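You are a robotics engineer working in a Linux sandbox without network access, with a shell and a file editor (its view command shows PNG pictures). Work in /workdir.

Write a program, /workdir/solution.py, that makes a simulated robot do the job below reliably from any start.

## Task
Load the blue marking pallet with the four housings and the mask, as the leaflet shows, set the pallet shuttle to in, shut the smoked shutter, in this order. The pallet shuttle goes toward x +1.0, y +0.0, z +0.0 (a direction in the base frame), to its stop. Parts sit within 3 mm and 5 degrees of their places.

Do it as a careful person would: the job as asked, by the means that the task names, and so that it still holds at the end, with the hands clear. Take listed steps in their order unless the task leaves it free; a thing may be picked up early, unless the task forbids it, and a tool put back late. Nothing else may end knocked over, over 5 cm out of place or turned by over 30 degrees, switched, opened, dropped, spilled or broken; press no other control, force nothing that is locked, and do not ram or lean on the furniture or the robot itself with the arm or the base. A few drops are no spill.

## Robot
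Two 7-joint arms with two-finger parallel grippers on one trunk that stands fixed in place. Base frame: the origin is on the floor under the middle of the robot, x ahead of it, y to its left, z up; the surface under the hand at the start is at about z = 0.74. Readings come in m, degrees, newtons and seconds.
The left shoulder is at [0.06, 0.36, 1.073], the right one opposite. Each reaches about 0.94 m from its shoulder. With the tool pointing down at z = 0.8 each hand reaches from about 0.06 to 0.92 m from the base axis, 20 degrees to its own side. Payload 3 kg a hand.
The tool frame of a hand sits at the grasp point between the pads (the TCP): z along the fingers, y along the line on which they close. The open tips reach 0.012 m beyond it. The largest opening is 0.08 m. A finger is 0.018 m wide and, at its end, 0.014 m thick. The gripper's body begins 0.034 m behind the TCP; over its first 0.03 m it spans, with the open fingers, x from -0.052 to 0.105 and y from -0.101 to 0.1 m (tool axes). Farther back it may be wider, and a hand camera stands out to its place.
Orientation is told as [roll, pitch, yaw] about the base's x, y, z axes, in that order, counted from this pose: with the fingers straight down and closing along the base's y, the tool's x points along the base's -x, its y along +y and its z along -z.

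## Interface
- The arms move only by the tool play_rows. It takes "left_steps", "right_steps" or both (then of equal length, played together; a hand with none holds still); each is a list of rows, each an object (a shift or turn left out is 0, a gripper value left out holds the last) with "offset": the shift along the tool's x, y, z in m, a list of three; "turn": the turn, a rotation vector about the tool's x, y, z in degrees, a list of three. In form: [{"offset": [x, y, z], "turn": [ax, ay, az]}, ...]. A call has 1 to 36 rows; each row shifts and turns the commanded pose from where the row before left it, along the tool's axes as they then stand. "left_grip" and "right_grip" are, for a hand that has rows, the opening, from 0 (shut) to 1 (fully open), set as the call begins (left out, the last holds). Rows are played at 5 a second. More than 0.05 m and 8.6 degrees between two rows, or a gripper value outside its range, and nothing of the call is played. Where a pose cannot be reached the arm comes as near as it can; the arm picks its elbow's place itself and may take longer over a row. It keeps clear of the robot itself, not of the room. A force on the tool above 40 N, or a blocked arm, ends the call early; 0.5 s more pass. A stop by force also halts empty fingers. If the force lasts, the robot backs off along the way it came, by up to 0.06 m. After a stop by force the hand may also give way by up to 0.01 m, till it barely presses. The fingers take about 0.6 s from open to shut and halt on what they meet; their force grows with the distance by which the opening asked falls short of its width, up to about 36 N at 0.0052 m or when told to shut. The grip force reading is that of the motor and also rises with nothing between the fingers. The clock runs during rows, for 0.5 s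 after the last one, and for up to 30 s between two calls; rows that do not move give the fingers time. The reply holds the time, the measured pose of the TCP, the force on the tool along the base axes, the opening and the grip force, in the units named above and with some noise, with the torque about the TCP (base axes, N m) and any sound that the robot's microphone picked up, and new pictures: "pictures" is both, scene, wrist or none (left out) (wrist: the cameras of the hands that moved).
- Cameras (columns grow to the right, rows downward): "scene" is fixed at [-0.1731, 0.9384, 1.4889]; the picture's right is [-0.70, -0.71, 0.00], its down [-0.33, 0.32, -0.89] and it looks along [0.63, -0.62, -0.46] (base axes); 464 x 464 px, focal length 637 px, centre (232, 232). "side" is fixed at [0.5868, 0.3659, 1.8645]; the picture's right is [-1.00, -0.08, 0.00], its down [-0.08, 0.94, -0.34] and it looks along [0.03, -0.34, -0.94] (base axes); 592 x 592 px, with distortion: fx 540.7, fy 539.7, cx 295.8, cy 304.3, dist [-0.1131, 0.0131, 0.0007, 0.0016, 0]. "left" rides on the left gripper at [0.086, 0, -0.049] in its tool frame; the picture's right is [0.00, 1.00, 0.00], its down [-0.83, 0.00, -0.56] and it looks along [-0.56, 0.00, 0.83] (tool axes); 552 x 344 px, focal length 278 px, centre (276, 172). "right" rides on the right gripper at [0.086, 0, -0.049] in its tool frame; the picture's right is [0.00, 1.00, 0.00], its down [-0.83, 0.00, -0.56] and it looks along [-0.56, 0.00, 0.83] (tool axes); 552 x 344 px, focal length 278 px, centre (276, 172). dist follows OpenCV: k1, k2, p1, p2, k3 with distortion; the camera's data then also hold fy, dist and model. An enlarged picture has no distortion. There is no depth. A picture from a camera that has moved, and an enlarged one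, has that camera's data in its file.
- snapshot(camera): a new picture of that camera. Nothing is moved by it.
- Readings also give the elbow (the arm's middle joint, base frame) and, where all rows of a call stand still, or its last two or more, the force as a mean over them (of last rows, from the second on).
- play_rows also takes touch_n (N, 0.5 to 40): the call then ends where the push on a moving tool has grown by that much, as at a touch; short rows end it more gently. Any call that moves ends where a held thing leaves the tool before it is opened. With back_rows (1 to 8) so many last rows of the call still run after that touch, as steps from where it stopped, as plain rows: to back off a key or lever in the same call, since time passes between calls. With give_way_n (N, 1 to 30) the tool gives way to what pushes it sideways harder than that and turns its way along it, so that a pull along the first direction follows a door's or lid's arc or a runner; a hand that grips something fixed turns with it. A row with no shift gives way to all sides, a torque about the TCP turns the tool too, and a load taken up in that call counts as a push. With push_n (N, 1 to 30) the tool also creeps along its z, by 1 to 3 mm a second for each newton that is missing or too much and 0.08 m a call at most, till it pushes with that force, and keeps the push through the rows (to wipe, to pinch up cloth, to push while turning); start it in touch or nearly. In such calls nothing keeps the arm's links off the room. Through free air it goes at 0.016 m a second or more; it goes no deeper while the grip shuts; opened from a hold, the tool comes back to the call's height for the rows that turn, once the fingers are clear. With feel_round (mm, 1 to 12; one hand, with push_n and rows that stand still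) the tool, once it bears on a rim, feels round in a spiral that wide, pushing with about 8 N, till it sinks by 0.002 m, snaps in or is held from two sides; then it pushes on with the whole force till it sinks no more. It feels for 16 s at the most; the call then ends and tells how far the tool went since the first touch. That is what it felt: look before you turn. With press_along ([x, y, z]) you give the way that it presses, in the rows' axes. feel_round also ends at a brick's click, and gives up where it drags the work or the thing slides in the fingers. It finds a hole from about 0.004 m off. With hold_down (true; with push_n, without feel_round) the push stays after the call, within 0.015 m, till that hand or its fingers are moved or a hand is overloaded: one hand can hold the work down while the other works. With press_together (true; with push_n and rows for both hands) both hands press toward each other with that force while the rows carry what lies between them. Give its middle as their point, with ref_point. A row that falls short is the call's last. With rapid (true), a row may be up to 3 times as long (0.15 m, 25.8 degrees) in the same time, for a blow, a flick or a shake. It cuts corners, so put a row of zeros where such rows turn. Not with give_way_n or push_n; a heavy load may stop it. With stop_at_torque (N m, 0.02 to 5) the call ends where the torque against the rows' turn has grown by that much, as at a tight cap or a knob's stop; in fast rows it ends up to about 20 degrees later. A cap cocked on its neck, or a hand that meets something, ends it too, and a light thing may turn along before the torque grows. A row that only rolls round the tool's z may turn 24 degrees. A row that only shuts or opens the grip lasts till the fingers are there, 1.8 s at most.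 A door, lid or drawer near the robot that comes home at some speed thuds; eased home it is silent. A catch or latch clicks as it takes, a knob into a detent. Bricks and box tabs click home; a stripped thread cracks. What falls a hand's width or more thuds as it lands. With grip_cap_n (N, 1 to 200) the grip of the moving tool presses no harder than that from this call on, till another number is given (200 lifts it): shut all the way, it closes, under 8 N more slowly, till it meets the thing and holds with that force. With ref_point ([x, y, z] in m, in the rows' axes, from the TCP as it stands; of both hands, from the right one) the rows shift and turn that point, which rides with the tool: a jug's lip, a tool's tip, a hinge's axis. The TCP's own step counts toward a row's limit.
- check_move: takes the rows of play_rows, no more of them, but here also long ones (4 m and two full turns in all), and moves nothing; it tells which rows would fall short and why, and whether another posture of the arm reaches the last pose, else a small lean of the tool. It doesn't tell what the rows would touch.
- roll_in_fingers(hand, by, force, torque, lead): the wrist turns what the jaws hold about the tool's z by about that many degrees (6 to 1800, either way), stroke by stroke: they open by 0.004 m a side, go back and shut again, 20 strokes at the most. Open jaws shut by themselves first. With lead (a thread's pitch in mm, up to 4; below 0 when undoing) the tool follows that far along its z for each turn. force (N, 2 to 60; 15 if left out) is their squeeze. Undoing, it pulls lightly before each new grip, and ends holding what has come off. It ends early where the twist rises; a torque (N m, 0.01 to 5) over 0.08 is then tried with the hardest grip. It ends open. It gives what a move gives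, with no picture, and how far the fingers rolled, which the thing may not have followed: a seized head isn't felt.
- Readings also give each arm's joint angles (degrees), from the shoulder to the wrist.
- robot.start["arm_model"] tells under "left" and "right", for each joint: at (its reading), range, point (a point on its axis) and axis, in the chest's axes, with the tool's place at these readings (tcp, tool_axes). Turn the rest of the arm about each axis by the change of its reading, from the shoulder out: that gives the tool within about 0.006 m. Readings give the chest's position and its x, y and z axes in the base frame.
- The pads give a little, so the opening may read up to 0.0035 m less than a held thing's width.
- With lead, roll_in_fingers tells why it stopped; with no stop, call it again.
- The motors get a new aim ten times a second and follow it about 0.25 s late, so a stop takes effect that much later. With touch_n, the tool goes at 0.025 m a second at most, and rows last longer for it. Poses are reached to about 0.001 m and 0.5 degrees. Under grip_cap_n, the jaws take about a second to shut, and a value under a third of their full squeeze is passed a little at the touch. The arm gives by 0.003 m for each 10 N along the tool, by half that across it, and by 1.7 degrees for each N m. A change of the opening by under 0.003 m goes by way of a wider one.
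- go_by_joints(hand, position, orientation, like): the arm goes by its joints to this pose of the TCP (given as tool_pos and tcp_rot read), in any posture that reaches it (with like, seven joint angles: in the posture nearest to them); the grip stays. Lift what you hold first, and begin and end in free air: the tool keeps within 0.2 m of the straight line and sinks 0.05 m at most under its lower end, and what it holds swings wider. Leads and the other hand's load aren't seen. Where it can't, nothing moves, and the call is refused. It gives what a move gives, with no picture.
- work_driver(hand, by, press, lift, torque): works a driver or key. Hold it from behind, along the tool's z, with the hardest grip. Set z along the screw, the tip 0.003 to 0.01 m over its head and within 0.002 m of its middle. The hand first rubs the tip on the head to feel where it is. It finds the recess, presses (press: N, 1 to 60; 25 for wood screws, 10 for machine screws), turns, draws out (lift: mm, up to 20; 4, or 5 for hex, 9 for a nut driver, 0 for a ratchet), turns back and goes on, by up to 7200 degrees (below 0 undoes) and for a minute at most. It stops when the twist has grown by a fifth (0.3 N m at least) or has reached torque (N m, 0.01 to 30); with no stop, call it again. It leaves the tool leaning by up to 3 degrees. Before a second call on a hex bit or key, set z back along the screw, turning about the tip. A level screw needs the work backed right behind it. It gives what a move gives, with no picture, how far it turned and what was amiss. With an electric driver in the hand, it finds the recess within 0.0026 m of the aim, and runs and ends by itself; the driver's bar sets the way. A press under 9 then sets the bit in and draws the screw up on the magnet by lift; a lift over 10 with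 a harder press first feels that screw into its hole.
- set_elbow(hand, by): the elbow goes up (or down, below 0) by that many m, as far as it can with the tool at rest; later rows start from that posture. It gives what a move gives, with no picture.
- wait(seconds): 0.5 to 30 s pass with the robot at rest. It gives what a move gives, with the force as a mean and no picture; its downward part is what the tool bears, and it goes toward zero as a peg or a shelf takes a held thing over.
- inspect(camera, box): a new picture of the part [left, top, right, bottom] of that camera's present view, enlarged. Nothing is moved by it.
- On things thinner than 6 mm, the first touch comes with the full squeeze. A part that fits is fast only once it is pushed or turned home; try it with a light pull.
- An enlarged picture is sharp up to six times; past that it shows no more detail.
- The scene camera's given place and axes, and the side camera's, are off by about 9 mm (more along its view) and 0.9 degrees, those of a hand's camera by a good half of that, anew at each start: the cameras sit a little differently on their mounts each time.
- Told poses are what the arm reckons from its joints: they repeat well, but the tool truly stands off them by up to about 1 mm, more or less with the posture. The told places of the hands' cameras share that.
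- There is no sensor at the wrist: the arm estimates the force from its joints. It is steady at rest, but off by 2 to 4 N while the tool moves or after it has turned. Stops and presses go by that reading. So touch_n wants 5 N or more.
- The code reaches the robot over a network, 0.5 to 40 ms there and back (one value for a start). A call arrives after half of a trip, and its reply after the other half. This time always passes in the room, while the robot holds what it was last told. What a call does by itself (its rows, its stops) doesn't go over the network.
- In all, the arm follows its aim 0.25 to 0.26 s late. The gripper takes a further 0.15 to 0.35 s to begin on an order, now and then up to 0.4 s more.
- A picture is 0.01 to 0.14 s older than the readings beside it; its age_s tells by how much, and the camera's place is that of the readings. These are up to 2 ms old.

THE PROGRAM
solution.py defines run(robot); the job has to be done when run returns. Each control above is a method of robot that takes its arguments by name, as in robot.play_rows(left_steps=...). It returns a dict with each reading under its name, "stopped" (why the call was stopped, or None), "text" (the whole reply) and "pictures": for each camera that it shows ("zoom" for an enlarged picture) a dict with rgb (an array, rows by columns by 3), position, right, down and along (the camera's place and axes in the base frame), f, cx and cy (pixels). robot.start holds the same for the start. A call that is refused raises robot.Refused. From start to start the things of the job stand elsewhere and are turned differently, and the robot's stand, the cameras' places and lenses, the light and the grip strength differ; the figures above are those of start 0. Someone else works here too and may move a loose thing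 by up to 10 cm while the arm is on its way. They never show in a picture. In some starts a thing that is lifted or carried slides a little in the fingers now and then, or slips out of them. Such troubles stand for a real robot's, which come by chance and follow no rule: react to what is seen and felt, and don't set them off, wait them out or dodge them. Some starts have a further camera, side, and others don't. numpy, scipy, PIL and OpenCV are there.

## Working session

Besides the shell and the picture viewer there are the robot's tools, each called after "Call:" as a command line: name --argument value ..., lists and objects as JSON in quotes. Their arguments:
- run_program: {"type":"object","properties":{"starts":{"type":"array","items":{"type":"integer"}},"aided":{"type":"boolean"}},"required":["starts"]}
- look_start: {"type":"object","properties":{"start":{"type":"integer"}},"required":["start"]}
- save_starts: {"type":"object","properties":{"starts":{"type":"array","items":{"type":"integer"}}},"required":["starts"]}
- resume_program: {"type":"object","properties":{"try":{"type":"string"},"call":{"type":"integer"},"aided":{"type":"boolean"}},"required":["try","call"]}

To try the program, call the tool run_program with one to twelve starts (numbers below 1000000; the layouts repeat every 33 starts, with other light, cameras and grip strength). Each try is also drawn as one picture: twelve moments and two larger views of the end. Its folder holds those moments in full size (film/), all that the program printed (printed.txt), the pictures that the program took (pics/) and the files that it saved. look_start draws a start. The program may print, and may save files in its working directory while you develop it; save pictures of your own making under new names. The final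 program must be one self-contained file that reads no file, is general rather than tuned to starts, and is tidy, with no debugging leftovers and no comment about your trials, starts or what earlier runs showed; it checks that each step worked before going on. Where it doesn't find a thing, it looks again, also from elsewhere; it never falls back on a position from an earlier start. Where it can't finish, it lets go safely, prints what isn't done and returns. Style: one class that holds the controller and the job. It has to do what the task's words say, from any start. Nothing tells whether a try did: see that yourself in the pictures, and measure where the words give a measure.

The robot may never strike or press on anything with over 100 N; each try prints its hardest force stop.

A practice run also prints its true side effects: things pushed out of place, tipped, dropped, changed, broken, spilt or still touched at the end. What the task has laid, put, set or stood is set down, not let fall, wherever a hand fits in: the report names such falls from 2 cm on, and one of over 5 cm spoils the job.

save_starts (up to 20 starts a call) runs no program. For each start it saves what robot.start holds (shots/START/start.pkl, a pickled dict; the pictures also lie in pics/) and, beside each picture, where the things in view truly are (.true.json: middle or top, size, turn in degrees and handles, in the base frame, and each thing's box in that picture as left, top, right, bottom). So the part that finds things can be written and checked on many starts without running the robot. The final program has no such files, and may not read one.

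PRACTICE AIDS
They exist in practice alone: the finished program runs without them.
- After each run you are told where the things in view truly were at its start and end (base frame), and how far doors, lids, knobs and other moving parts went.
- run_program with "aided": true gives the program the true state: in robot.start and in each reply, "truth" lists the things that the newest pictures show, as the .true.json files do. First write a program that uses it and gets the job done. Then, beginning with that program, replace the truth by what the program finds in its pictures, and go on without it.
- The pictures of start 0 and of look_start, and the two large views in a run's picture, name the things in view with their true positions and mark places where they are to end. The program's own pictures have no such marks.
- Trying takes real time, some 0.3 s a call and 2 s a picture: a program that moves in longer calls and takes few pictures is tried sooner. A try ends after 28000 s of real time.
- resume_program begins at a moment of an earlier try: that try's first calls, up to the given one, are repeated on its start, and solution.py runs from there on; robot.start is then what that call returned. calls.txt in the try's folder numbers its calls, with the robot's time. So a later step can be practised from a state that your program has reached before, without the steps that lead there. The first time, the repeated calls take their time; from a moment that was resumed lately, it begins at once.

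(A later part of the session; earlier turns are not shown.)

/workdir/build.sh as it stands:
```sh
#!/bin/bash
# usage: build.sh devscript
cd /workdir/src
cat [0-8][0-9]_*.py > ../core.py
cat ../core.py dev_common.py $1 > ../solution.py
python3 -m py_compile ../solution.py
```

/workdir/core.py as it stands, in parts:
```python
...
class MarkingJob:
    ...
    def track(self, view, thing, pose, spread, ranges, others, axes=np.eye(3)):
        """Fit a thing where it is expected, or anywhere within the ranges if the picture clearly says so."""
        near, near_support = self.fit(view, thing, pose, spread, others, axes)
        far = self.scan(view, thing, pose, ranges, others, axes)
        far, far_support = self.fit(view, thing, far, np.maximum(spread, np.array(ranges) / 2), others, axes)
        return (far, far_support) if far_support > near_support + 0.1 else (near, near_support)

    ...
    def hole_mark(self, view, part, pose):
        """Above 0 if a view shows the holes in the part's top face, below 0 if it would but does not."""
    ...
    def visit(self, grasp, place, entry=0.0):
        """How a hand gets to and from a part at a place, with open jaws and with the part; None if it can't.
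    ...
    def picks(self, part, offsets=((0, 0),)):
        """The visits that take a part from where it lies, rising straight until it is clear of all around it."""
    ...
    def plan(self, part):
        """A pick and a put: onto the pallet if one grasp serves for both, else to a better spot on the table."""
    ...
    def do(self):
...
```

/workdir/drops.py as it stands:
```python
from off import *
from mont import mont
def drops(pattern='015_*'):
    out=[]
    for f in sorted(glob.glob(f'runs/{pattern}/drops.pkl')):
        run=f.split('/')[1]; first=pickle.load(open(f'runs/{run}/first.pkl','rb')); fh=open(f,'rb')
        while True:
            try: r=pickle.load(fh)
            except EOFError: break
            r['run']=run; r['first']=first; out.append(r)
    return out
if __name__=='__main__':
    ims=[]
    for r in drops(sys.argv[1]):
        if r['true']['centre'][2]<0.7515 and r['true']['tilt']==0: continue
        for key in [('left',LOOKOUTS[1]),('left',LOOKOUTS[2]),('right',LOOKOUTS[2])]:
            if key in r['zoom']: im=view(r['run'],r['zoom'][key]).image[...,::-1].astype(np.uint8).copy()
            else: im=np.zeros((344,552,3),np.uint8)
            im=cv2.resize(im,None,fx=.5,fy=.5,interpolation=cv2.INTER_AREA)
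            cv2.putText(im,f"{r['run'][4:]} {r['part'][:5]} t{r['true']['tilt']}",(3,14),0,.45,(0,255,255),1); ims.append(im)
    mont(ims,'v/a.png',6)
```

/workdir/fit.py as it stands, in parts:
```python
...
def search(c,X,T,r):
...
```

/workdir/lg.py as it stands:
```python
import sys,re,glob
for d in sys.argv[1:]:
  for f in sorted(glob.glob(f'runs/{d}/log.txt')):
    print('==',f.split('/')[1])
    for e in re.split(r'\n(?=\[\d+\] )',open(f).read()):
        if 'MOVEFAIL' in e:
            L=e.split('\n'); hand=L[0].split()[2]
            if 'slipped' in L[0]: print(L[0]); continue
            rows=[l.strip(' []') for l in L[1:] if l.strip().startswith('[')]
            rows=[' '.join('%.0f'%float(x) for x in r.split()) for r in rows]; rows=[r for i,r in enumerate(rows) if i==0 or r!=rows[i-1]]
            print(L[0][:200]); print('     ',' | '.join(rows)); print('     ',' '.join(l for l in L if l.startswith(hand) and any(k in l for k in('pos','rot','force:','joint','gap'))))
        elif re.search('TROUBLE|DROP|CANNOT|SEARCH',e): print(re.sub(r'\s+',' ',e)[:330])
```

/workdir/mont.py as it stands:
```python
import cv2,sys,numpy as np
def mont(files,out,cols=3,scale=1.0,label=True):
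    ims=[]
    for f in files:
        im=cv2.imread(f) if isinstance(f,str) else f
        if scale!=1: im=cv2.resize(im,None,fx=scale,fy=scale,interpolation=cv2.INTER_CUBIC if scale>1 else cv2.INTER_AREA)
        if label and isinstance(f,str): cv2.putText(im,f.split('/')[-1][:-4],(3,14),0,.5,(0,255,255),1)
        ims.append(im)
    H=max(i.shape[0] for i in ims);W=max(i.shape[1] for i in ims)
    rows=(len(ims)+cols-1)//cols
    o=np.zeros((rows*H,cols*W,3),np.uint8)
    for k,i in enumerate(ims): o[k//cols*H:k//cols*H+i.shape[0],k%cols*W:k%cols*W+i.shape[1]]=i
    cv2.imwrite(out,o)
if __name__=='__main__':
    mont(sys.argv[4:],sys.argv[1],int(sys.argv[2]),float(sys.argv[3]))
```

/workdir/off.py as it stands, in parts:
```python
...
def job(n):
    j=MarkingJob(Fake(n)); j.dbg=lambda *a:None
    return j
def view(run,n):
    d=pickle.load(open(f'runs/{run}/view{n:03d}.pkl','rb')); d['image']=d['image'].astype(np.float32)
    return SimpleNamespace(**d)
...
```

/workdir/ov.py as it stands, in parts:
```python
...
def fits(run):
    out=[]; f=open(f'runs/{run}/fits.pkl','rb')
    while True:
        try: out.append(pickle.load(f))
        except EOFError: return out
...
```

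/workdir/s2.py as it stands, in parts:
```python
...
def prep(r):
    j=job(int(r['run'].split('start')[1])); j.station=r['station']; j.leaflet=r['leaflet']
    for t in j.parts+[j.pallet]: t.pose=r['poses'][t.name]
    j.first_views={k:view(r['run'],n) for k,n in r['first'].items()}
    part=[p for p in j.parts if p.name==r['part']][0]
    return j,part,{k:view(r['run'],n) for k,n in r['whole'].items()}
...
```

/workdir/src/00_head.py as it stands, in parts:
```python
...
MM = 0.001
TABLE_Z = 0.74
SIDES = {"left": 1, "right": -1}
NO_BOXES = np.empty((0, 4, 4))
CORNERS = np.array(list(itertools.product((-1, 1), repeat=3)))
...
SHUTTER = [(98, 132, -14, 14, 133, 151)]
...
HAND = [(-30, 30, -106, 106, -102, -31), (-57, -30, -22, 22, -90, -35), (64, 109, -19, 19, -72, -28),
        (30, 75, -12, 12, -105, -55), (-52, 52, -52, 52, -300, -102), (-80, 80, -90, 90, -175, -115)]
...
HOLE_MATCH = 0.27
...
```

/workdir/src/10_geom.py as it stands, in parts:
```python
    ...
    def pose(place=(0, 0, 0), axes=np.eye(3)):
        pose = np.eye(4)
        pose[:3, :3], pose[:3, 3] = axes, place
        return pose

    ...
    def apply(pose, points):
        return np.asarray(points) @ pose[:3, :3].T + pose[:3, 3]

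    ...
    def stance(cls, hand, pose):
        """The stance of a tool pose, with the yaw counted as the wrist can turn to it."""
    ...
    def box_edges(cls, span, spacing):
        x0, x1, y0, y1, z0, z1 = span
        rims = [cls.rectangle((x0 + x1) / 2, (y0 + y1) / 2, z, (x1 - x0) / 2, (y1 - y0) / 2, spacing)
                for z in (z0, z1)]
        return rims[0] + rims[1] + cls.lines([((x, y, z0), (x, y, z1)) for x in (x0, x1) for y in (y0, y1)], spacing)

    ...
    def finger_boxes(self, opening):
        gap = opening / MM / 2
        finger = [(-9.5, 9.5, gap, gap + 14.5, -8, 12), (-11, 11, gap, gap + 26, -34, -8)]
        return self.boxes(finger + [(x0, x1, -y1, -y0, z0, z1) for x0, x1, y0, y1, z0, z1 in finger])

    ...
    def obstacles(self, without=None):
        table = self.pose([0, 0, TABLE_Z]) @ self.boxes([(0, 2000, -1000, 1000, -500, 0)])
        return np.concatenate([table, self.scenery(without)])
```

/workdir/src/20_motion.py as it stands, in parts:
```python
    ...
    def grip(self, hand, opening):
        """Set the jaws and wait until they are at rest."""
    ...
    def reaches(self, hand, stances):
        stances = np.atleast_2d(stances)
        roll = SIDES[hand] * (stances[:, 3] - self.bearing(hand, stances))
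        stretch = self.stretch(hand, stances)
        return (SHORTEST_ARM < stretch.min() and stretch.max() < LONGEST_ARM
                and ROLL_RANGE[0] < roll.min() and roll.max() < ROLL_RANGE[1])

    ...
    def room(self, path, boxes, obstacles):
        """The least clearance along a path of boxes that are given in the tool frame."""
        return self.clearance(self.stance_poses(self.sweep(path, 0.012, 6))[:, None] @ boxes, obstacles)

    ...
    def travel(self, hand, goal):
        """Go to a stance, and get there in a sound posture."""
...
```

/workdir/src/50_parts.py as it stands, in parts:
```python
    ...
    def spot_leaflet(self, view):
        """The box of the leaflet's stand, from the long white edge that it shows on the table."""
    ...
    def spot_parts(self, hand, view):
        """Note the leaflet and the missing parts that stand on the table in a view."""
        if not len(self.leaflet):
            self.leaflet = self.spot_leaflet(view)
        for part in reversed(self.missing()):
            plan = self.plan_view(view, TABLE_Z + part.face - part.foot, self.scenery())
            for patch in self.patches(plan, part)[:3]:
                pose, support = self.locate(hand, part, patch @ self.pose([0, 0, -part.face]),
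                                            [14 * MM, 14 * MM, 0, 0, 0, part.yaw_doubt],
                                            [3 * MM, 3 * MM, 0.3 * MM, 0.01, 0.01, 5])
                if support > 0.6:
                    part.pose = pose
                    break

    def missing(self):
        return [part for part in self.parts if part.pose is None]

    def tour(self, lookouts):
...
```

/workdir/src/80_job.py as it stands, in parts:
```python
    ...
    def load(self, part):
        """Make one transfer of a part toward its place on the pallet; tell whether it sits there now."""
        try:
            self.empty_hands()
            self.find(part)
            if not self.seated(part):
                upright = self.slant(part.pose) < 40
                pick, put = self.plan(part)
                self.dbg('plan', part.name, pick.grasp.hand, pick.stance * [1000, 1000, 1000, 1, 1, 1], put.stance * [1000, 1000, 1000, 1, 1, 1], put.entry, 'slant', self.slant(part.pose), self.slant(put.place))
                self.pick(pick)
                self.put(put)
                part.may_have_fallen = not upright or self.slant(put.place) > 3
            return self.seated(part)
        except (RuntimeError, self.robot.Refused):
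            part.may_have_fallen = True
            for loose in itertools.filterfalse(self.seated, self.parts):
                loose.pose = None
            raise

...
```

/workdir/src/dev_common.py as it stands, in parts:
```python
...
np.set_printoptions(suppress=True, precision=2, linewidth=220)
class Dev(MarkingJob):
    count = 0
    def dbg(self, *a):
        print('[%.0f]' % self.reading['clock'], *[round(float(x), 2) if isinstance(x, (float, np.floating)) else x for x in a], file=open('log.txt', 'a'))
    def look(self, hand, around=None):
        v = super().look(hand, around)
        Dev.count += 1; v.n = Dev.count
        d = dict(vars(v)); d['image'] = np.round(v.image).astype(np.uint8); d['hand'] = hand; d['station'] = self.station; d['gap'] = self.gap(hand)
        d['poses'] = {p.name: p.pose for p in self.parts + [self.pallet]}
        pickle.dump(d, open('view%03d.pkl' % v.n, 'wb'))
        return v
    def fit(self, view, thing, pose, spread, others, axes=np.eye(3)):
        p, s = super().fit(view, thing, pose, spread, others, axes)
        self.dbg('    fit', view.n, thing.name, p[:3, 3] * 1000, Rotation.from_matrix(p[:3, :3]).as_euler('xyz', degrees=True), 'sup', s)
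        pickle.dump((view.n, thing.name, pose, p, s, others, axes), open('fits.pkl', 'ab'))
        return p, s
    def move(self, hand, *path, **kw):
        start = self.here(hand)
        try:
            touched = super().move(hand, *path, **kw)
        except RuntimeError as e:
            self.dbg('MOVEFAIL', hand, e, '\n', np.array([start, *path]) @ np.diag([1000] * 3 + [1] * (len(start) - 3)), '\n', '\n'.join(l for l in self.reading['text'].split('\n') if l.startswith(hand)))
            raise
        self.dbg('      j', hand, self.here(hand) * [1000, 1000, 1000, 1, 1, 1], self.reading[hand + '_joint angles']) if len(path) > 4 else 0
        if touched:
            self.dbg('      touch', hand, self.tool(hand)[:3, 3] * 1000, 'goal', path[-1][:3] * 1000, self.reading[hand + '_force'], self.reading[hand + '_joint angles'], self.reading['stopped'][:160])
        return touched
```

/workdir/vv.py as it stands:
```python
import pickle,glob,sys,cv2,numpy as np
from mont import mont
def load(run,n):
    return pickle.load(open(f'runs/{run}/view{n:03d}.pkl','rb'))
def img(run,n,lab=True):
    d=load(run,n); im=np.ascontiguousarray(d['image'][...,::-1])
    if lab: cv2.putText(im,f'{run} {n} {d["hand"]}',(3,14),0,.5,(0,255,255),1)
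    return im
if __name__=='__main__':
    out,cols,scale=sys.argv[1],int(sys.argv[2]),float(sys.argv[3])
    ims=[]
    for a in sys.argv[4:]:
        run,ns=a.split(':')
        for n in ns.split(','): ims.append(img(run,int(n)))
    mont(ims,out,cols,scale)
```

```bash
cd /workdir && cat > p1.py <<'EOF'
from s2 import *
D=drops('015_start0'); r=D[0]; j,part,views=prep(r); j.can_follow=lambda *a:True
L=j.leaflet[0]; print('leaflet corners',j.apply(L,CORNERS)*1000); print(j.station[:3,3],[ (p.name,None if p.pose is None else p.pose[:3,3]*1000) for p in j.parts])
g=j.parts[3]; pk=j.picks(g); print(len(pk),[(p.grasp.hand,p.stance[3:5].round(),round(p.mark)) for p in pk])
try: a,b=j.plan(g); print(a.stance,b.stance,b.entry)
except RuntimeError as e: print(e)
EOF
python3 p1.py; python3 vv.py v/a.png 3 1.0 015_start0:$(python3 -c "
import pickle;d=pickle.load(open('runs/015_start0/first.pkl','rb'));print(','.join(str(n) for k,n in d.items() if k[0]=='right'))")
```

```text
leaflet corners [[1050.2  -476.93  666.05]
 [ 914.41 -484.05  738.35]
 [1027.28  -39.56  666.05]
 [ 891.49  -46.68  738.35]
 [1195.07 -469.34  938.88]
 [1059.28 -476.46 1011.18]
 [1172.15  -31.97  938.88]
 [1036.36  -39.09 1011.18]]
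[0.68 0.09 0.78] [('red housing', array([685.21, 137.83, 781.84])), ('silver housing', array([684.54, 107.1 , 781.88])), ('black housing', None), ('gold housing', array([1140.75, -285.66,  751.03])), ('mask', array([861.28, 364.22, 740.03]))]
0 []
no hand can bring the gold housing to its place
```

View /workdir/v/a.png

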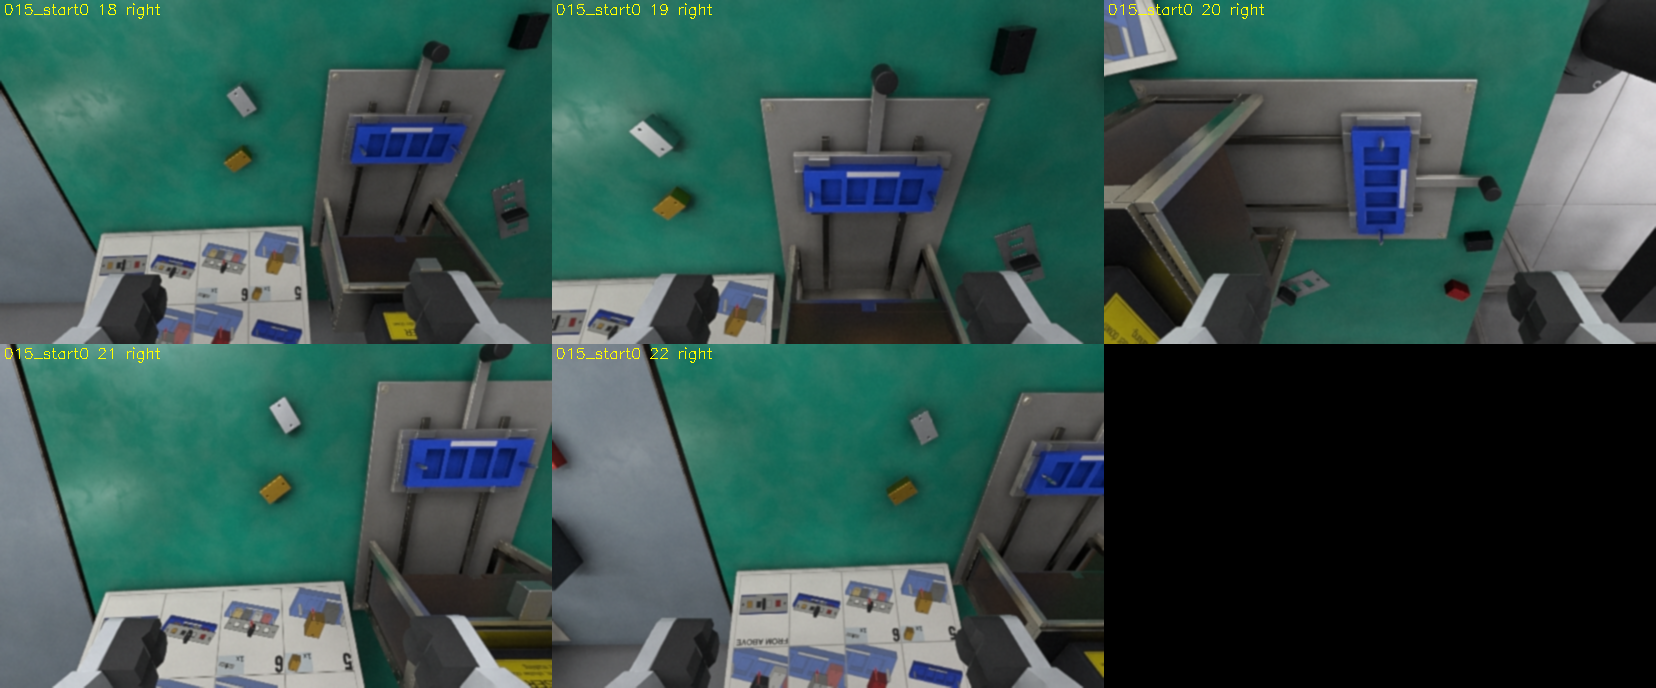

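```bash
cd /workdir && python3 - <<'EOF'
def sub(path, old, new, count=1):
    s=open(path).read()
    assert s.count(old)==count, (path, old, s.count(old))
    open(path,'w').write(s.replace(old,new))
sub('src/00_head.py','SIDES = {"left": 1, "right": -1}','SIDES = {"right": -1, "left": 1}')
P='src/50_parts.py'
sub(P,'''            self.leaflet = self.spot_leaflet(view)
''','''            self.leaflet = self.spot_leaflet(view)
            if len(self.leaflet):
                self.forget_loose_parts()  # its drawings may have been taken for them
''')
sub(P,'''                if support > 0.6:
                    part.pose = pose
                    break
''','''                if support > 0.6:
                    for other in self.parts:
                        if other.pose is not None and norm((other.pose - pose)[:2, 3]) < 15 * MM:
                            other.pose = None
                    part.pose = pose
                    break
''')
sub(P,'''    def missing(self):''','''    def forget_loose_parts(self):
        for part in itertools.filterfalse(self.seated, self.parts):
            part.pose = None

    def missing(self):''')
sub('src/80_job.py','''            for loose in itertools.filterfalse(self.seated, self.parts):
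                loose.pose = None
''','''            self.forget_loose_parts()
''')
EOF
./build.sh dev_job.py && cat > h1.py <<'EOF'
from ov import *
import collections
R=collections.defaultdict(list)
for d in sorted(glob.glob('runs/01[2345]_*')):
    run=d.split('/')[1]
    try: F=fits(run)
    except Exception: continue
    j=job(int(run.split('start')[1])); th={t.name:t for t in j.parts}
    for n,name,guess,p,s,others,axes in F:
        if 'housing' not in name or s<0.55: continue
        v=view(run,n); j.station=v.station
        for t in j.parts+[j.pallet]: t.pose=v.poses[t.name]
        dist=norm(v.camera[:3,3]-p[:3,3]); z=p[2,3]
        kind='far' if dist>0.22 else 'hover' if z<0.76 else 'seat' if z<0.79 else None
        if kind is None: continue
        facing=p[:3,2]@(v.camera[:3,3]-p[:3,3])/dist
        m=j.hole_mark(v,th[name],p)
        R[kind,name].append((round(m/facing+HOLE_MATCH,2) if m else 9,run,n))
for k in sorted(R): 
    a=sorted(R[k]); print(k,len(a),'unseen',sum(x[0]==9 for x in a),a[:3],'med',a[len(a)//2][0])
print()
for d in sorted(glob.glob('runs/01[234]_*')):
    run=d.split('/')[1]
    j=job(int(run.split('start')[1]))
    for n,name,guess,p,s,others,axes in fits(run):
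        if name!='shutter': continue
        v=view(run,n); pose=v.station@j.pose(j.shutter.travel); out=[]
        for inset in (0,0.4,0.8):
            sp=np.array(SHUTTER[0])+inset*np.array([1,-1]*3); j.shutter.edges=np.array(j.box_edges(sp,2.5))
            f,s=j.track(v,j.shutter,pose,[.5*MM,.5*MM,2.5*MM,.3,.3,.3],[0,0,15*MM,0,0,0],NO_BOXES); out.append('%s %.2f'%((f[:3,3]-pose[:3,3])*1000,s))
        print(run,out)
EOF
OMP_NUM_THREADS=1 python3 h1.py
```

```text
('far', 'black housing') 31 unseen 0 [(np.float64(0.33), '013_start45', 13), (np.float64(0.34), '014_start35', 34), (np.float64(0.39), '014_start35', 30)] med 0.52
('far', 'gold housing') 36 unseen 0 [(np.float64(0.09), '015_start0', 7), (np.float64(0.63), '012_start21', 7), (np.float64(0.64), '012_start21', 28)] med 0.73
('far', 'red housing') 24 unseen 0 [(np.float64(0.31), '013_start43', 9), (np.float64(0.52), '015_start6', 10), (np.float64(0.55), '013_start34', 10)] med 0.65
('far', 'silver housing') 25 unseen 0 [(np.float64(0.38), '015_start0', 11), (np.float64(0.39), '015_start2', 12), (np.float64(0.39), '015_start2', 31)] med 0.74
('hover', 'black housing') 21 unseen 0 [(np.float64(0.52), '015_start2', 48), (np.float64(0.53), '013_start35', 26), (np.float64(0.56), '013_start43', 31)] med 0.73
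('hover', 'gold housing') 20 unseen 0 [(np.float64(0.55), '012_start21', 29), (np.float64(0.56), '014_start23', 29), (np.float64(0.58), '013_start23', 25)] med 0.69
('hover', 'red housing') 20 unseen 0 [(np.float64(0.65), '013_start43', 25), (np.float64(0.66), '013_start23', 15), (np.float64(0.66), '013_start41', 15)] med 0.75
('hover', 'silver housing') 30 unseen 0 [(np.float64(0.58), '013_start39', 18), (np.float64(0.6), '012_start23', 20), (np.float64(0.61), '012_start23', 18)] med 0.78
('seat', 'black housing') 10 unseen 0 [(np.float64(0.64), '013_start35', 29), (np.float64(0.69), '013_start39', 23), (np.float64(0.71), '013_start33', 23)] med 0.73
('seat', 'gold housing') 9 unseen 0 [(np.float64(0.58), '014_start23', 31), (np.float64(0.6), '013_start23', 27), (np.float64(0.63), '013_start34', 42)] med 0.65
('seat', 'red housing') 15 unseen 0 [(np.float64(0.74), '014_start35', 18), (np.float64(0.74), '015_start0', 25), (np.float64(0.75), '013_start34', 29)] med 0.77
('seat', 'silver housing') 11 unseen 0 [(np.float64(0.64), '013_start33', 20), (np.float64(0.64), '015_start0', 28), (np.float64(0.74), '013_start39', 20)] med 0.79

013_start23 ['[0.09 0.05 0.72] 0.65', '[-0.22  0.09  0.04] 0.68', '[0. 0. 0.] 0.00']
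013_start33 ['[0.07 0.09 0.36] 0.73', '[-0.32  0.09 -0.27] 0.78', '[0. 0. 0.] 0.00']
013_start39 ['[0.12 0.04 0.97] 0.81', '[-0.25  0.    0.32] 0.76', '[0. 0. 0.] 0.00']
013_start41 ['[0.03 0.02 0.16] 0.69', '[-0.29 -0.03 -0.52] 0.73', '[0. 0. 0.] 0.00']
014_start23 ['[0.06 0.09 0.79] 0.62', '[-0.29  0.01  0.16] 0.68', '[0. 0. 0.] 0.00']
```

```bash
cd /workdir && cat > src/dev_fumble.py <<'EOF'
class Fumble(Dev):
    def put(self, visit):
        part, hand, rng = visit.grasp.part, visit.grasp.hand, self.rng
        if visit.entry and part.name in self.todo:
            self.todo.remove(part.name)
            boxes = np.concatenate([self.boxes(HAND), self.finger_boxes(0.06), visit.grasp.hold @ part.boxes])
            for _ in range(50):
                goal = visit.stance + visit.laden[-1]
                goal[:2] = self.station[:2, 3] + [rng.uniform(-0.08, 0.06), SIDES[hand] * rng.uniform(0, 0.14 if part.name != 'mask' else 0.17)]
                goal[2] = rng.uniform(0.82, 0.86)
                goal[3] += rng.uniform(-50, 50)
                if self.reaches(hand, goal) and self.room([goal], boxes, self.obstacles()) > 0.008: break
            else: return super().put(visit)
            self.travel(hand, goal)
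            self.grip(hand, visit.grasp.width + 0.012)
            self.dbg('DROP', part.name, (goal[:3] - self.station[:3, 3]) * 1000)
            raise RuntimeError('(dropped)')
        return super().put(visit)
def run(robot):
    j = Fumble(robot)
    j.rng = np.random.default_rng(int(robot.start['pictures']['left']['rgb'].sum()) + SEED)
    j.todo = [j.parts[i].name for i in j.rng.permutation(5)[:COUNT]]
    try:
        j.do()
    except Exception:
        traceback.print_exc()
    j.dbg('end', time.process_time())
SEED, COUNT = 0, 3
EOF
python3 - <<'EOF'
s=open('/workdir/src/dev_common.py').read()
s=s.replace("class Dev(MarkingJob):\n","_print = print\ndef print(*a, **k):\n    if 'file' in k or not str(a[0]).startswith('Mishap'): _print(*a, **k)\nclass Dev(MarkingJob):\n")
open('/workdir/src/dev_common.py','w').write(s)
s=open('/workdir/lg.py').read()
s=s.replace("'TROUBLE|DROP|CANNOT|SEARCH'","'TROUBLE|DROP|CANNOT|SEARCH|UNTWIST|ASIDE'").replace("print(L[0]); continue","continue").replace("[:330])","[:230])\n        elif re.search(r'\\] plan .* 0.0 slant',e) or re.search(r'\\] plan .* slant (?!0\\.\\d)',e): print(re.sub(r'\\s+',' ',re.sub(r'(\\d)\\.\\d*',r'\\1',e)))")
open('/workdir/lg.py','w').write(s)
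EOF
./build.sh dev_fumble.py
```

```text
(no output)
```

Call:
run_program --starts '[0,2,6,12,13,14]'

```text
start 0: the program ran to its end; ended at 1453 s after 892 calls; force stops 0; side effects: none; picture: runs/016_start0/film.png
truly, at the start (base frame, m): sensor housing middle [0.543, 0.35, 0.751], turned 58.0 degrees; sensor housing middle [0.622, -0.16, 0.751], turned 123.0 degrees; sensor housing middle [0.531, 0.217, 0.751], turned -84.0 degrees; sensor housing middle [0.725, -0.174, 0.751], turned -142.0 degrees; marking mask middle [0.86, 0.364, 0.751], turned 31.0 degrees; pallet shuttle middle [0.673, 0.09, 0.763], slid to 0.0 (shut 0.0, open 0.195); smoked shutter middle [0.818, 0.09, 0.894], slid to 0.0846 (shut 0.0, open 0.085); marking pallet middle [0.685, 0.09, 0.785], turned -90.0 degrees
truly, at the end (base frame, m): sensor housing middle [0.685, 0.138, 0.782], turned 90.0 degrees; sensor housing middle [0.685, 0.106, 0.782], turned 90.0 degrees; sensor housing middle [0.539, 0.163, 0.751], turned 1.0 degrees; sensor housing middle [0.725, -0.174, 0.751], turned -142.0 degrees; marking mask middle [0.86, 0.364, 0.751], turned 31.0 degrees; pallet shuttle middle [0.673, 0.09, 0.763], slid to 0.0 (shut 0.0, open 0.195); smoked shutter middle [0.818, 0.09, 0.894], slid to 0.0846 (shut 0.0, open 0.085)
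truly, parts that move: pallet shuttle slides from 0 (shut) to 195 (open) mm: 0 at the start, 0 to 0.2 on the way, 0 at the end; smoked shutter slides from 0 (shut) to 85 (open) mm: 84.6 at the start, 84.6 to 84.6 on the way, 84.6 at the end
Not done: load the black housing, load the gold housing, load the mask, set the shuttle to in, shut the shutter.

start 2: the program ran to its end; ended at 1099 s after 698 calls; force stops 0; side effects: none; picture: runs/016_start2/film.png
truly, at the start (base frame, m): sensor housing middle [0.348, 0.22, 0.751], turned 111.0 degrees; sensor housing middle [0.436, -0.233, 0.751], turned 135.0 degrees; sensor housing middle [0.559, 0.395, 0.751], turned 165.0 degrees; sensor housing middle [0.46, -0.168, 0.751], turned 65.0 degrees; marking mask middle [0.651, 0.255, 0.751], turned -26.0 degrees; pallet shuttle middle [0.473, 0.04, 0.763], slid to 0.0 (shut 0.0, open 0.195); smoked shutter middle [0.618, 0.04, 0.894], slid to 0.0846 (shut 0.0, open 0.085); marking pallet middle [0.485, 0.04, 0.785], turned -90.0 degrees; leaflet middle [0.833, -0.318, 0.873], turned -91.0 degrees
truly, at the end (base frame, m): sensor housing middle [0.681, 0.088, 0.782], turned 90.0 degrees; sensor housing middle [0.68, 0.057, 0.782], turned 89.0 degrees; sensor housing middle [0.68, 0.023, 0.782], turned 89.0 degrees; sensor housing middle [0.68, -0.008, 0.782], turned 90.0 degrees; marking mask middle [0.681, 0.04, 0.804], turned 90.0 degrees; pallet shuttle middle [0.668, 0.04, 0.763], slid to 0.195 (shut 0.0, open 0.195); smoked shutter middle [0.618, 0.04, 0.81], slid to -0.0 (shut 0.0, open 0.085)
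truly, parts that move: pallet shuttle slides from 0 (shut) to 195 (open) mm: 0 at the start, 0 to 195 on the way, 195 at the end; smoked shutter slides from 0 (shut) to 85 (open) mm: 84.6 at the start, -0 to 84.6 on the way, -0 at the end
Done: the pallet is loaded, the shuttle is in and the shutter is shut.

start 6: the program ran to its end; ended at 1706 s after 1030 calls; force stops 0; side effects: none; picture: runs/016_start6/film.png
truly, at the start (base frame, m): sensor housing middle [0.639, 0.282, 0.751], turned -43.0 degrees; sensor housing middle [0.475, -0.052, 0.751], turned 23.0 degrees; sensor housing middle [0.489, 0.074, 0.751], turned 135.0 degrees; sensor housing middle [0.606, -0.223, 0.751], turned -158.0 degrees; marking mask middle [0.711, 0.177, 0.751], turned -172.0 degrees; pallet shuttle middle [0.623, -0.01, 0.763], slid to 0.0 (shut 0.0, open 0.195); smoked shutter middle [0.768, -0.01, 0.894], slid to 0.0846 (shut 0.0, open 0.085); marking pallet middle [0.635, -0.01, 0.785], turned -90.0 degrees
truly, at the end (base frame, m): sensor housing middle [0.635, 0.039, 0.782], turned -90.0 degrees; sensor housing middle [0.635, 0.008, 0.782], turned 90.0 degrees; sensor housing middle [0.635, -0.026, 0.782], turned 90.0 degrees; sensor housing middle [0.566, -0.041, 0.76], turned -34.0 degrees; marking mask middle [0.711, 0.177, 0.751], turned -172.0 degrees; pallet shuttle middle [0.623, -0.01, 0.763], slid to 0.0001 (shut 0.0, open 0.195); smoked shutter middle [0.768, -0.01, 0.894], slid to 0.0846 (shut 0.0, open 0.085)
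truly, parts that move: pallet shuttle slides from 0 (shut) to 195 (open) mm: 0 at the start, 0 to 0.2 on the way, 0.1 at the end; smoked shutter slides from 0 (shut) to 85 (open) mm: 84.6 at the start, 84.6 to 84.6 on the way, 84.6 at the end
Not done: load the gold housing, load the mask, set the shuttle to in, shut the shutter.

start 12: the program ran to its end; ended at 1102 s after 653 calls; force stops 0; side effects: none; picture: runs/016_start12/film.png
truly, at the start (base frame, m): sensor housing middle [0.635, 0.27, 0.751], turned 17.0 degrees; sensor housing middle [0.543, -0.15, 0.751], turned -123.0 degrees; sensor housing middle [0.84, 0.238, 0.751], turned 94.0 degrees; sensor housing middle [0.744, -0.151, 0.751], turned -10.0 degrees; marking mask middle [0.659, 0.42, 0.751], turned 150.0 degrees; pallet shuttle middle [0.673, 0.04, 0.763], slid to 0.0 (shut 0.0, open 0.195); smoked shutter middle [0.818, 0.04, 0.894], slid to 0.0846 (shut 0.0, open 0.085); marking pallet middle [0.685, 0.04, 0.785], turned -90.0 degrees; leaflet middle [0.942, -0.313, 0.873], turned -85.0 degrees
truly, at the end (base frame, m): sensor housing middle [0.686, 0.088, 0.782], turned 90.0 degrees; sensor housing middle [0.686, 0.057, 0.782], turned -90.0 degrees; sensor housing middle [0.686, 0.023, 0.782], turned 90.0 degrees; sensor housing middle [0.54, -0.026, 0.752], turned 91.0 degrees; marking mask middle [0.659, 0.42, 0.751], turned 150.0 degrees; pallet shuttle middle [0.673, 0.04, 0.763], slid to 0.0001 (shut 0.0, open 0.195); smoked shutter middle [0.818, 0.04, 0.894], slid to 0.0846 (shut 0.0, open 0.085)
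truly, parts that move: pallet shuttle slides from 0 (shut) to 195 (open) mm: 0 at the start, 0 to 0.2 on the way, 0.1 at the end; smoked shutter slides from 0 (shut) to 85 (open) mm: 84.6 at the start, 84.6 to 84.6 on the way, 84.6 at the end
Not done: load the gold housing, load the mask, set the shuttle to in, shut the shutter.

start 13: the program ran to its end; ended at 1325 s after 756 calls; force stops 0; side effects: none; picture: runs/016_start13/film.png
truly, at the start (base frame, m): sensor housing middle [0.694, 0.157, 0.751], turned 62.0 degrees; sensor housing middle [0.614, -0.256, 0.751], turned 48.0 degrees; sensor housing middle [0.541, 0.154, 0.751], turned 90.0 degrees; sensor housing middle [0.688, -0.232, 0.751], turned -112.0 degrees; marking mask middle [0.608, 0.391, 0.751], turned 173.0 degrees; pallet shuttle middle [0.673, -0.01, 0.763], slid to 0.0 (shut 0.0, open 0.195); smoked shutter middle [0.818, -0.01, 0.894], slid to 0.0846 (shut 0.0, open 0.085); marking pallet middle [0.685, -0.01, 0.785], turned -90.0 degrees
truly, at the end (base frame, m): sensor housing middle [0.685, 0.037, 0.782], turned 90.0 degrees; sensor housing middle [0.685, 0.007, 0.782], turned 90.0 degrees; sensor housing middle [0.685, -0.027, 0.782], turned 90.0 degrees; sensor housing middle [0.54, 0.062, 0.752], turned -90.0 degrees; marking mask middle [0.608, 0.391, 0.751], turned 173.0 degrees; pallet shuttle middle [0.673, -0.01, 0.763], slid to 0.0 (shut 0.0, open 0.195); smoked shutter middle [0.818, -0.01, 0.894], slid to 0.0846 (shut 0.0, open 0.085)
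truly, parts that move: pallet shuttle slides from 0 (shut) to 195 (open) mm: 0 at the start, 0 to 0.1 on the way, 0 at the end; smoked shutter slides from 0 (shut) to 85 (open) mm: 84.6 at the start, 84.6 to 84.6 on the way, 84.6 at the end
Not done: load the gold housing, load the mask, set the shuttle to in, shut the shutter.

start 14: the program ran to its end; ended at 1000 s after 553 calls; force stops 0; side effects: none; picture: runs/016_start14/film.png
truly, at the start (base frame, m): sensor housing middle [0.575, 0.219, 0.751], turned 91.0 degrees; sensor housing middle [0.521, -0.231, 0.751], turned -30.0 degrees; sensor housing middle [0.519, 0.151, 0.751], turned -73.0 degrees; sensor housing middle [0.596, -0.214, 0.751], turned 61.0 degrees; marking mask middle [0.83, 0.215, 0.751], turned 177.0 degrees; pallet shuttle middle [0.623, -0.01, 0.763], slid to 0.0 (shut 0.0, open 0.195); smoked shutter middle [0.768, -0.01, 0.894], slid to 0.0846 (shut 0.0, open 0.085); marking pallet middle [0.635, -0.01, 0.785], turned -90.0 degrees; leaflet middle [0.941, -0.376, 0.873], turned -89.0 degrees
truly, at the end (base frame, m): sensor housing middle [0.83, 0.038, 0.782], turned 90.0 degrees; sensor housing middle [0.83, 0.007, 0.782], turned -90.0 degrees; sensor housing middle [0.83, -0.027, 0.782], turned -90.0 degrees; sensor housing middle [0.829, -0.058, 0.782], turned -90.0 degrees; marking mask middle [0.83, -0.011, 0.804], turned -90.0 degrees; pallet shuttle middle [0.818, -0.01, 0.763], slid to 0.195 (shut 0.0, open 0.195); smoked shutter middle [0.768, -0.01, 0.81], slid to -0.0 (shut 0.0, open 0.085)
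truly, parts that move: pallet shuttle slides from 0 (shut) to 195 (open) mm: 0 at the start, 0 to 195 on the way, 195 at the end; smoked shutter slides from 0 (shut) to 85 (open) mm: 84.6 at the start, -0 to 84.6 on the way, -0 at the end
Done: the pallet is loaded, the shuttle is in and the shutter is shut.
```

```bash
cd /workdir; python3 lg.py 016_start0 | cut -c1-170 | head -60
```

```text
== 016_start0
[118] DROP silver housing [ 3.07 -125.28 54.5 ]
[118] TROUBLE (dropped)
[205] SEARCH holes [-0.12 -0.01 -0.98 0. ]
[205] SEARCH silver housing guess [687.62 -56.27 761.73] found [687.39 -56.93 752.8 ] tilt 178.67 mark 0.62 [61, 62, 63, 64, 65]
[216] plan silver housing right [687 -57 765 92 -0 -1] [531 14 765 180 45 0 ] 0 slant 178 135
[260] UNTWIST right [85.5, 20.8, -95.1, 108.4, 22.2, 74.7, -16.4]
[263] UNTWISTED right [13.5, -0.3, -13.4, 108.6, 0.0, 71.7, -0.1] None
[276] SEARCH holes [ 0. 2.24 0.03 -0.15]
[276] SEARCH silver housing guess [540.19 14.92 756.26] found [527.8 15.66 751.48] tilt 0.59 mark 0.66 [67, 68, 69, 70, 71]
[411] TROUBLE the silver housing does not go into its place
[436] UNTWIST left [-91.6, -14.6, 85.2, 108.5, 15.2, 73.2, -11.3]
[440] UNTWISTED left [-15.8, -0.2, 15.8, 108.5, 0.1, 71.7, 0.1] None
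[456] SEARCH holes [ 0. 1.68 -0.21 -0.1 ]
[456] SEARCH silver housing guess [540.19 164.92 753.13] found [538.36 173.6 750.62] tilt 1.56 mark 0.6 [86, 87, 88, 89, 90]
[466] plan silver housing left [538 173 763 -89 0 1] [685 107 794 -90 0 0] 0 slant 1 0
[522] DROP black housing [-33.43 -11.05 53.51]
[522] TROUBLE (dropped)
[610] SEARCH holes [-0.1 0.31 -0.86 0. ]
[610] SEARCH black housing guess [619.08 57.19 762.63] found [614.2 50.97 764.62] tilt 91.66 mark 0.55 [118, 119, 120, 121, 122]
[610] TROUBLE no hand can bring the black housing to its place
[687] UNTWIST left [-86.9, 11.6, 92.2, 107.9, -12.4, 73.4, 8.8]
[691] UNTWISTED left [-18.6, 0.0, 18.6, 108.3, -0.1, 71.9, -0.1] None
[704] SEARCH holes [-0.09 0.32 -0.85 0. ]
[704] SEARCH black housing guess [619.56 55.68 758.14] found [614.55 50.65 764.42] tilt 91.47 mark 0.55 [146, 147, 148, 149, 150]
[704] TROUBLE no hand can bring the black housing to its place
[763] UNTWIST right [-93.1, -21.2, 83.9, 108.8, 21.7, 74.5, -15.7]
[767] UNTWISTED right [-10.6, -0.1, 10.6, 108.4, 0.0, 71.7, 0.0] None
[796] SEARCH holes [-0.08 0.3 -0.79 0. ]
[796] SEARCH black housing guess [618.61 57.68 763.01] found [613.93 50.84 764.97] tilt 91.23 mark 0.54 [173, 174, 175, 176, 177]
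[796] TROUBLE no hand can bring the black housing to its place
[870] UNTWIST left [-100.7, 2.2, 101.6, 108.9, -2.4, 71.3, 1.5]
[874] UNTWISTED left [-56.1, -0.6, 55.9, 108.8, 0.5, 71.4, -0.4] None
[892] SEARCH holes [-0.12 0.32 -0.86 0. ]
[892] SEARCH black housing guess [621.11 56.71 762.49] found [614.35 50.95 764.78] tilt 91.63 mark 0.56 [201, 202, 203, 204, 205]
[901] plan black housing left [604 64 780 -54 7 1] [518 164 768 0 -20 0 ] 0 slant 91 90
[937] UNTWIST left [-96.0, -26.9, 83.7, 107.6, 27.5, 77.2, -19.4]
[940] UNTWISTED left [-10.8, -0.1, 10.8, 108.3, 0.0, 71.9, -0.1] None
[956] SEARCH holes [ 0.17 -0.15 0. -0.84]
[956] SEARCH black housing guess [540.19 164.92 762.05] found [551.42 164.25 751.43] tilt 90.51 mark 0.6 [207, 208, 209, 210, 211]
[969] UNTWIST right [-86.6, 16.0, 93.7, 108.4, -17.1, 73.7, 12.7]
[973] UNTWISTED right [-17.2, -0.1, 17.1, 108.3, 0.1, 71.8, -0.2] None
[975] plan black housing left [551 164 764 -89 0 -0] [535 164 767 0 -20 0 ] 0 slant 90 70
[1020] SEARCH holes [ 0.08 -0.1 -0.82 0. ]
[1020] SEARCH black housing guess [540.19 164.92 755.04] found [544.76 164.97 751.59] tilt 89.04 mark 0.6 [213, 214, 215, 216, 217]
[1031] plan black housing left [ 541 164 768 -179 32 -0] [ 533 164 769 -180 45 0 ] 0 slant 89 77
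[1049] MOVEFAIL left the left hand fell short of its aim 
      543 165 809 -180 32 -0 | 534 165 810 -180 45 0
      left_tcp_rot: [-0.4, 40.3, 180.0] left_force: [0.3, 0.1, -0.7] left_mean force: [0.34, -0.04, -0.91] left_finger_gap: 0.0392 left_grip_force: 35.8 left_joint angles
[1049] TROUBLE the left hand fell short of its aim
[1049] CANNOT left [[ 534.89 164.92 809.71 -180. 45. 0. ] [ 534.89 164.92 769.71 -180. 45. 0. ]] left hand would fall short: row 1, 2 (row 1: joint 6 at its end (1 is at 
[1083] MOVEFAIL right the right hand fell short of its aim 
      360 -520 1120 0 -0 0 | 555 40 1000 0 0 0
      right_tcp_rot: [-0.2, 0.0, 0.4] right_force: [-1.2, -1.2, -2.6] right_mean force: [-1.14, -1.39, -2.42] right_finger_gap: 0.08 right_grip_force: 0.0 right_joint ang
[1083] TROUBLE the right hand fell short of its aim
[1095] UNTWIST right [-96.7, -27.1, 84.1, 107.1, 27.7, 77.6, -19.8]
[1098] UNTWISTED right [-9.5, -0.2, 9.3, 108.5, 0.3, 71.6, -0.5] None
[1171] SEARCH holes [ 0.08 -0.14 -0.88 0. ]
[1171] SEARCH black housing guess [540.08 19.58 755.34] found [540.58 17.87 751.84] tilt 89.14 mark 0.58 [255, 256, 257, 258, 259]
[1171] plan black housing left [540 16 766 -90 10 0] [ 530 164 767 -180 45 0 ] 0 slant 89 55
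```

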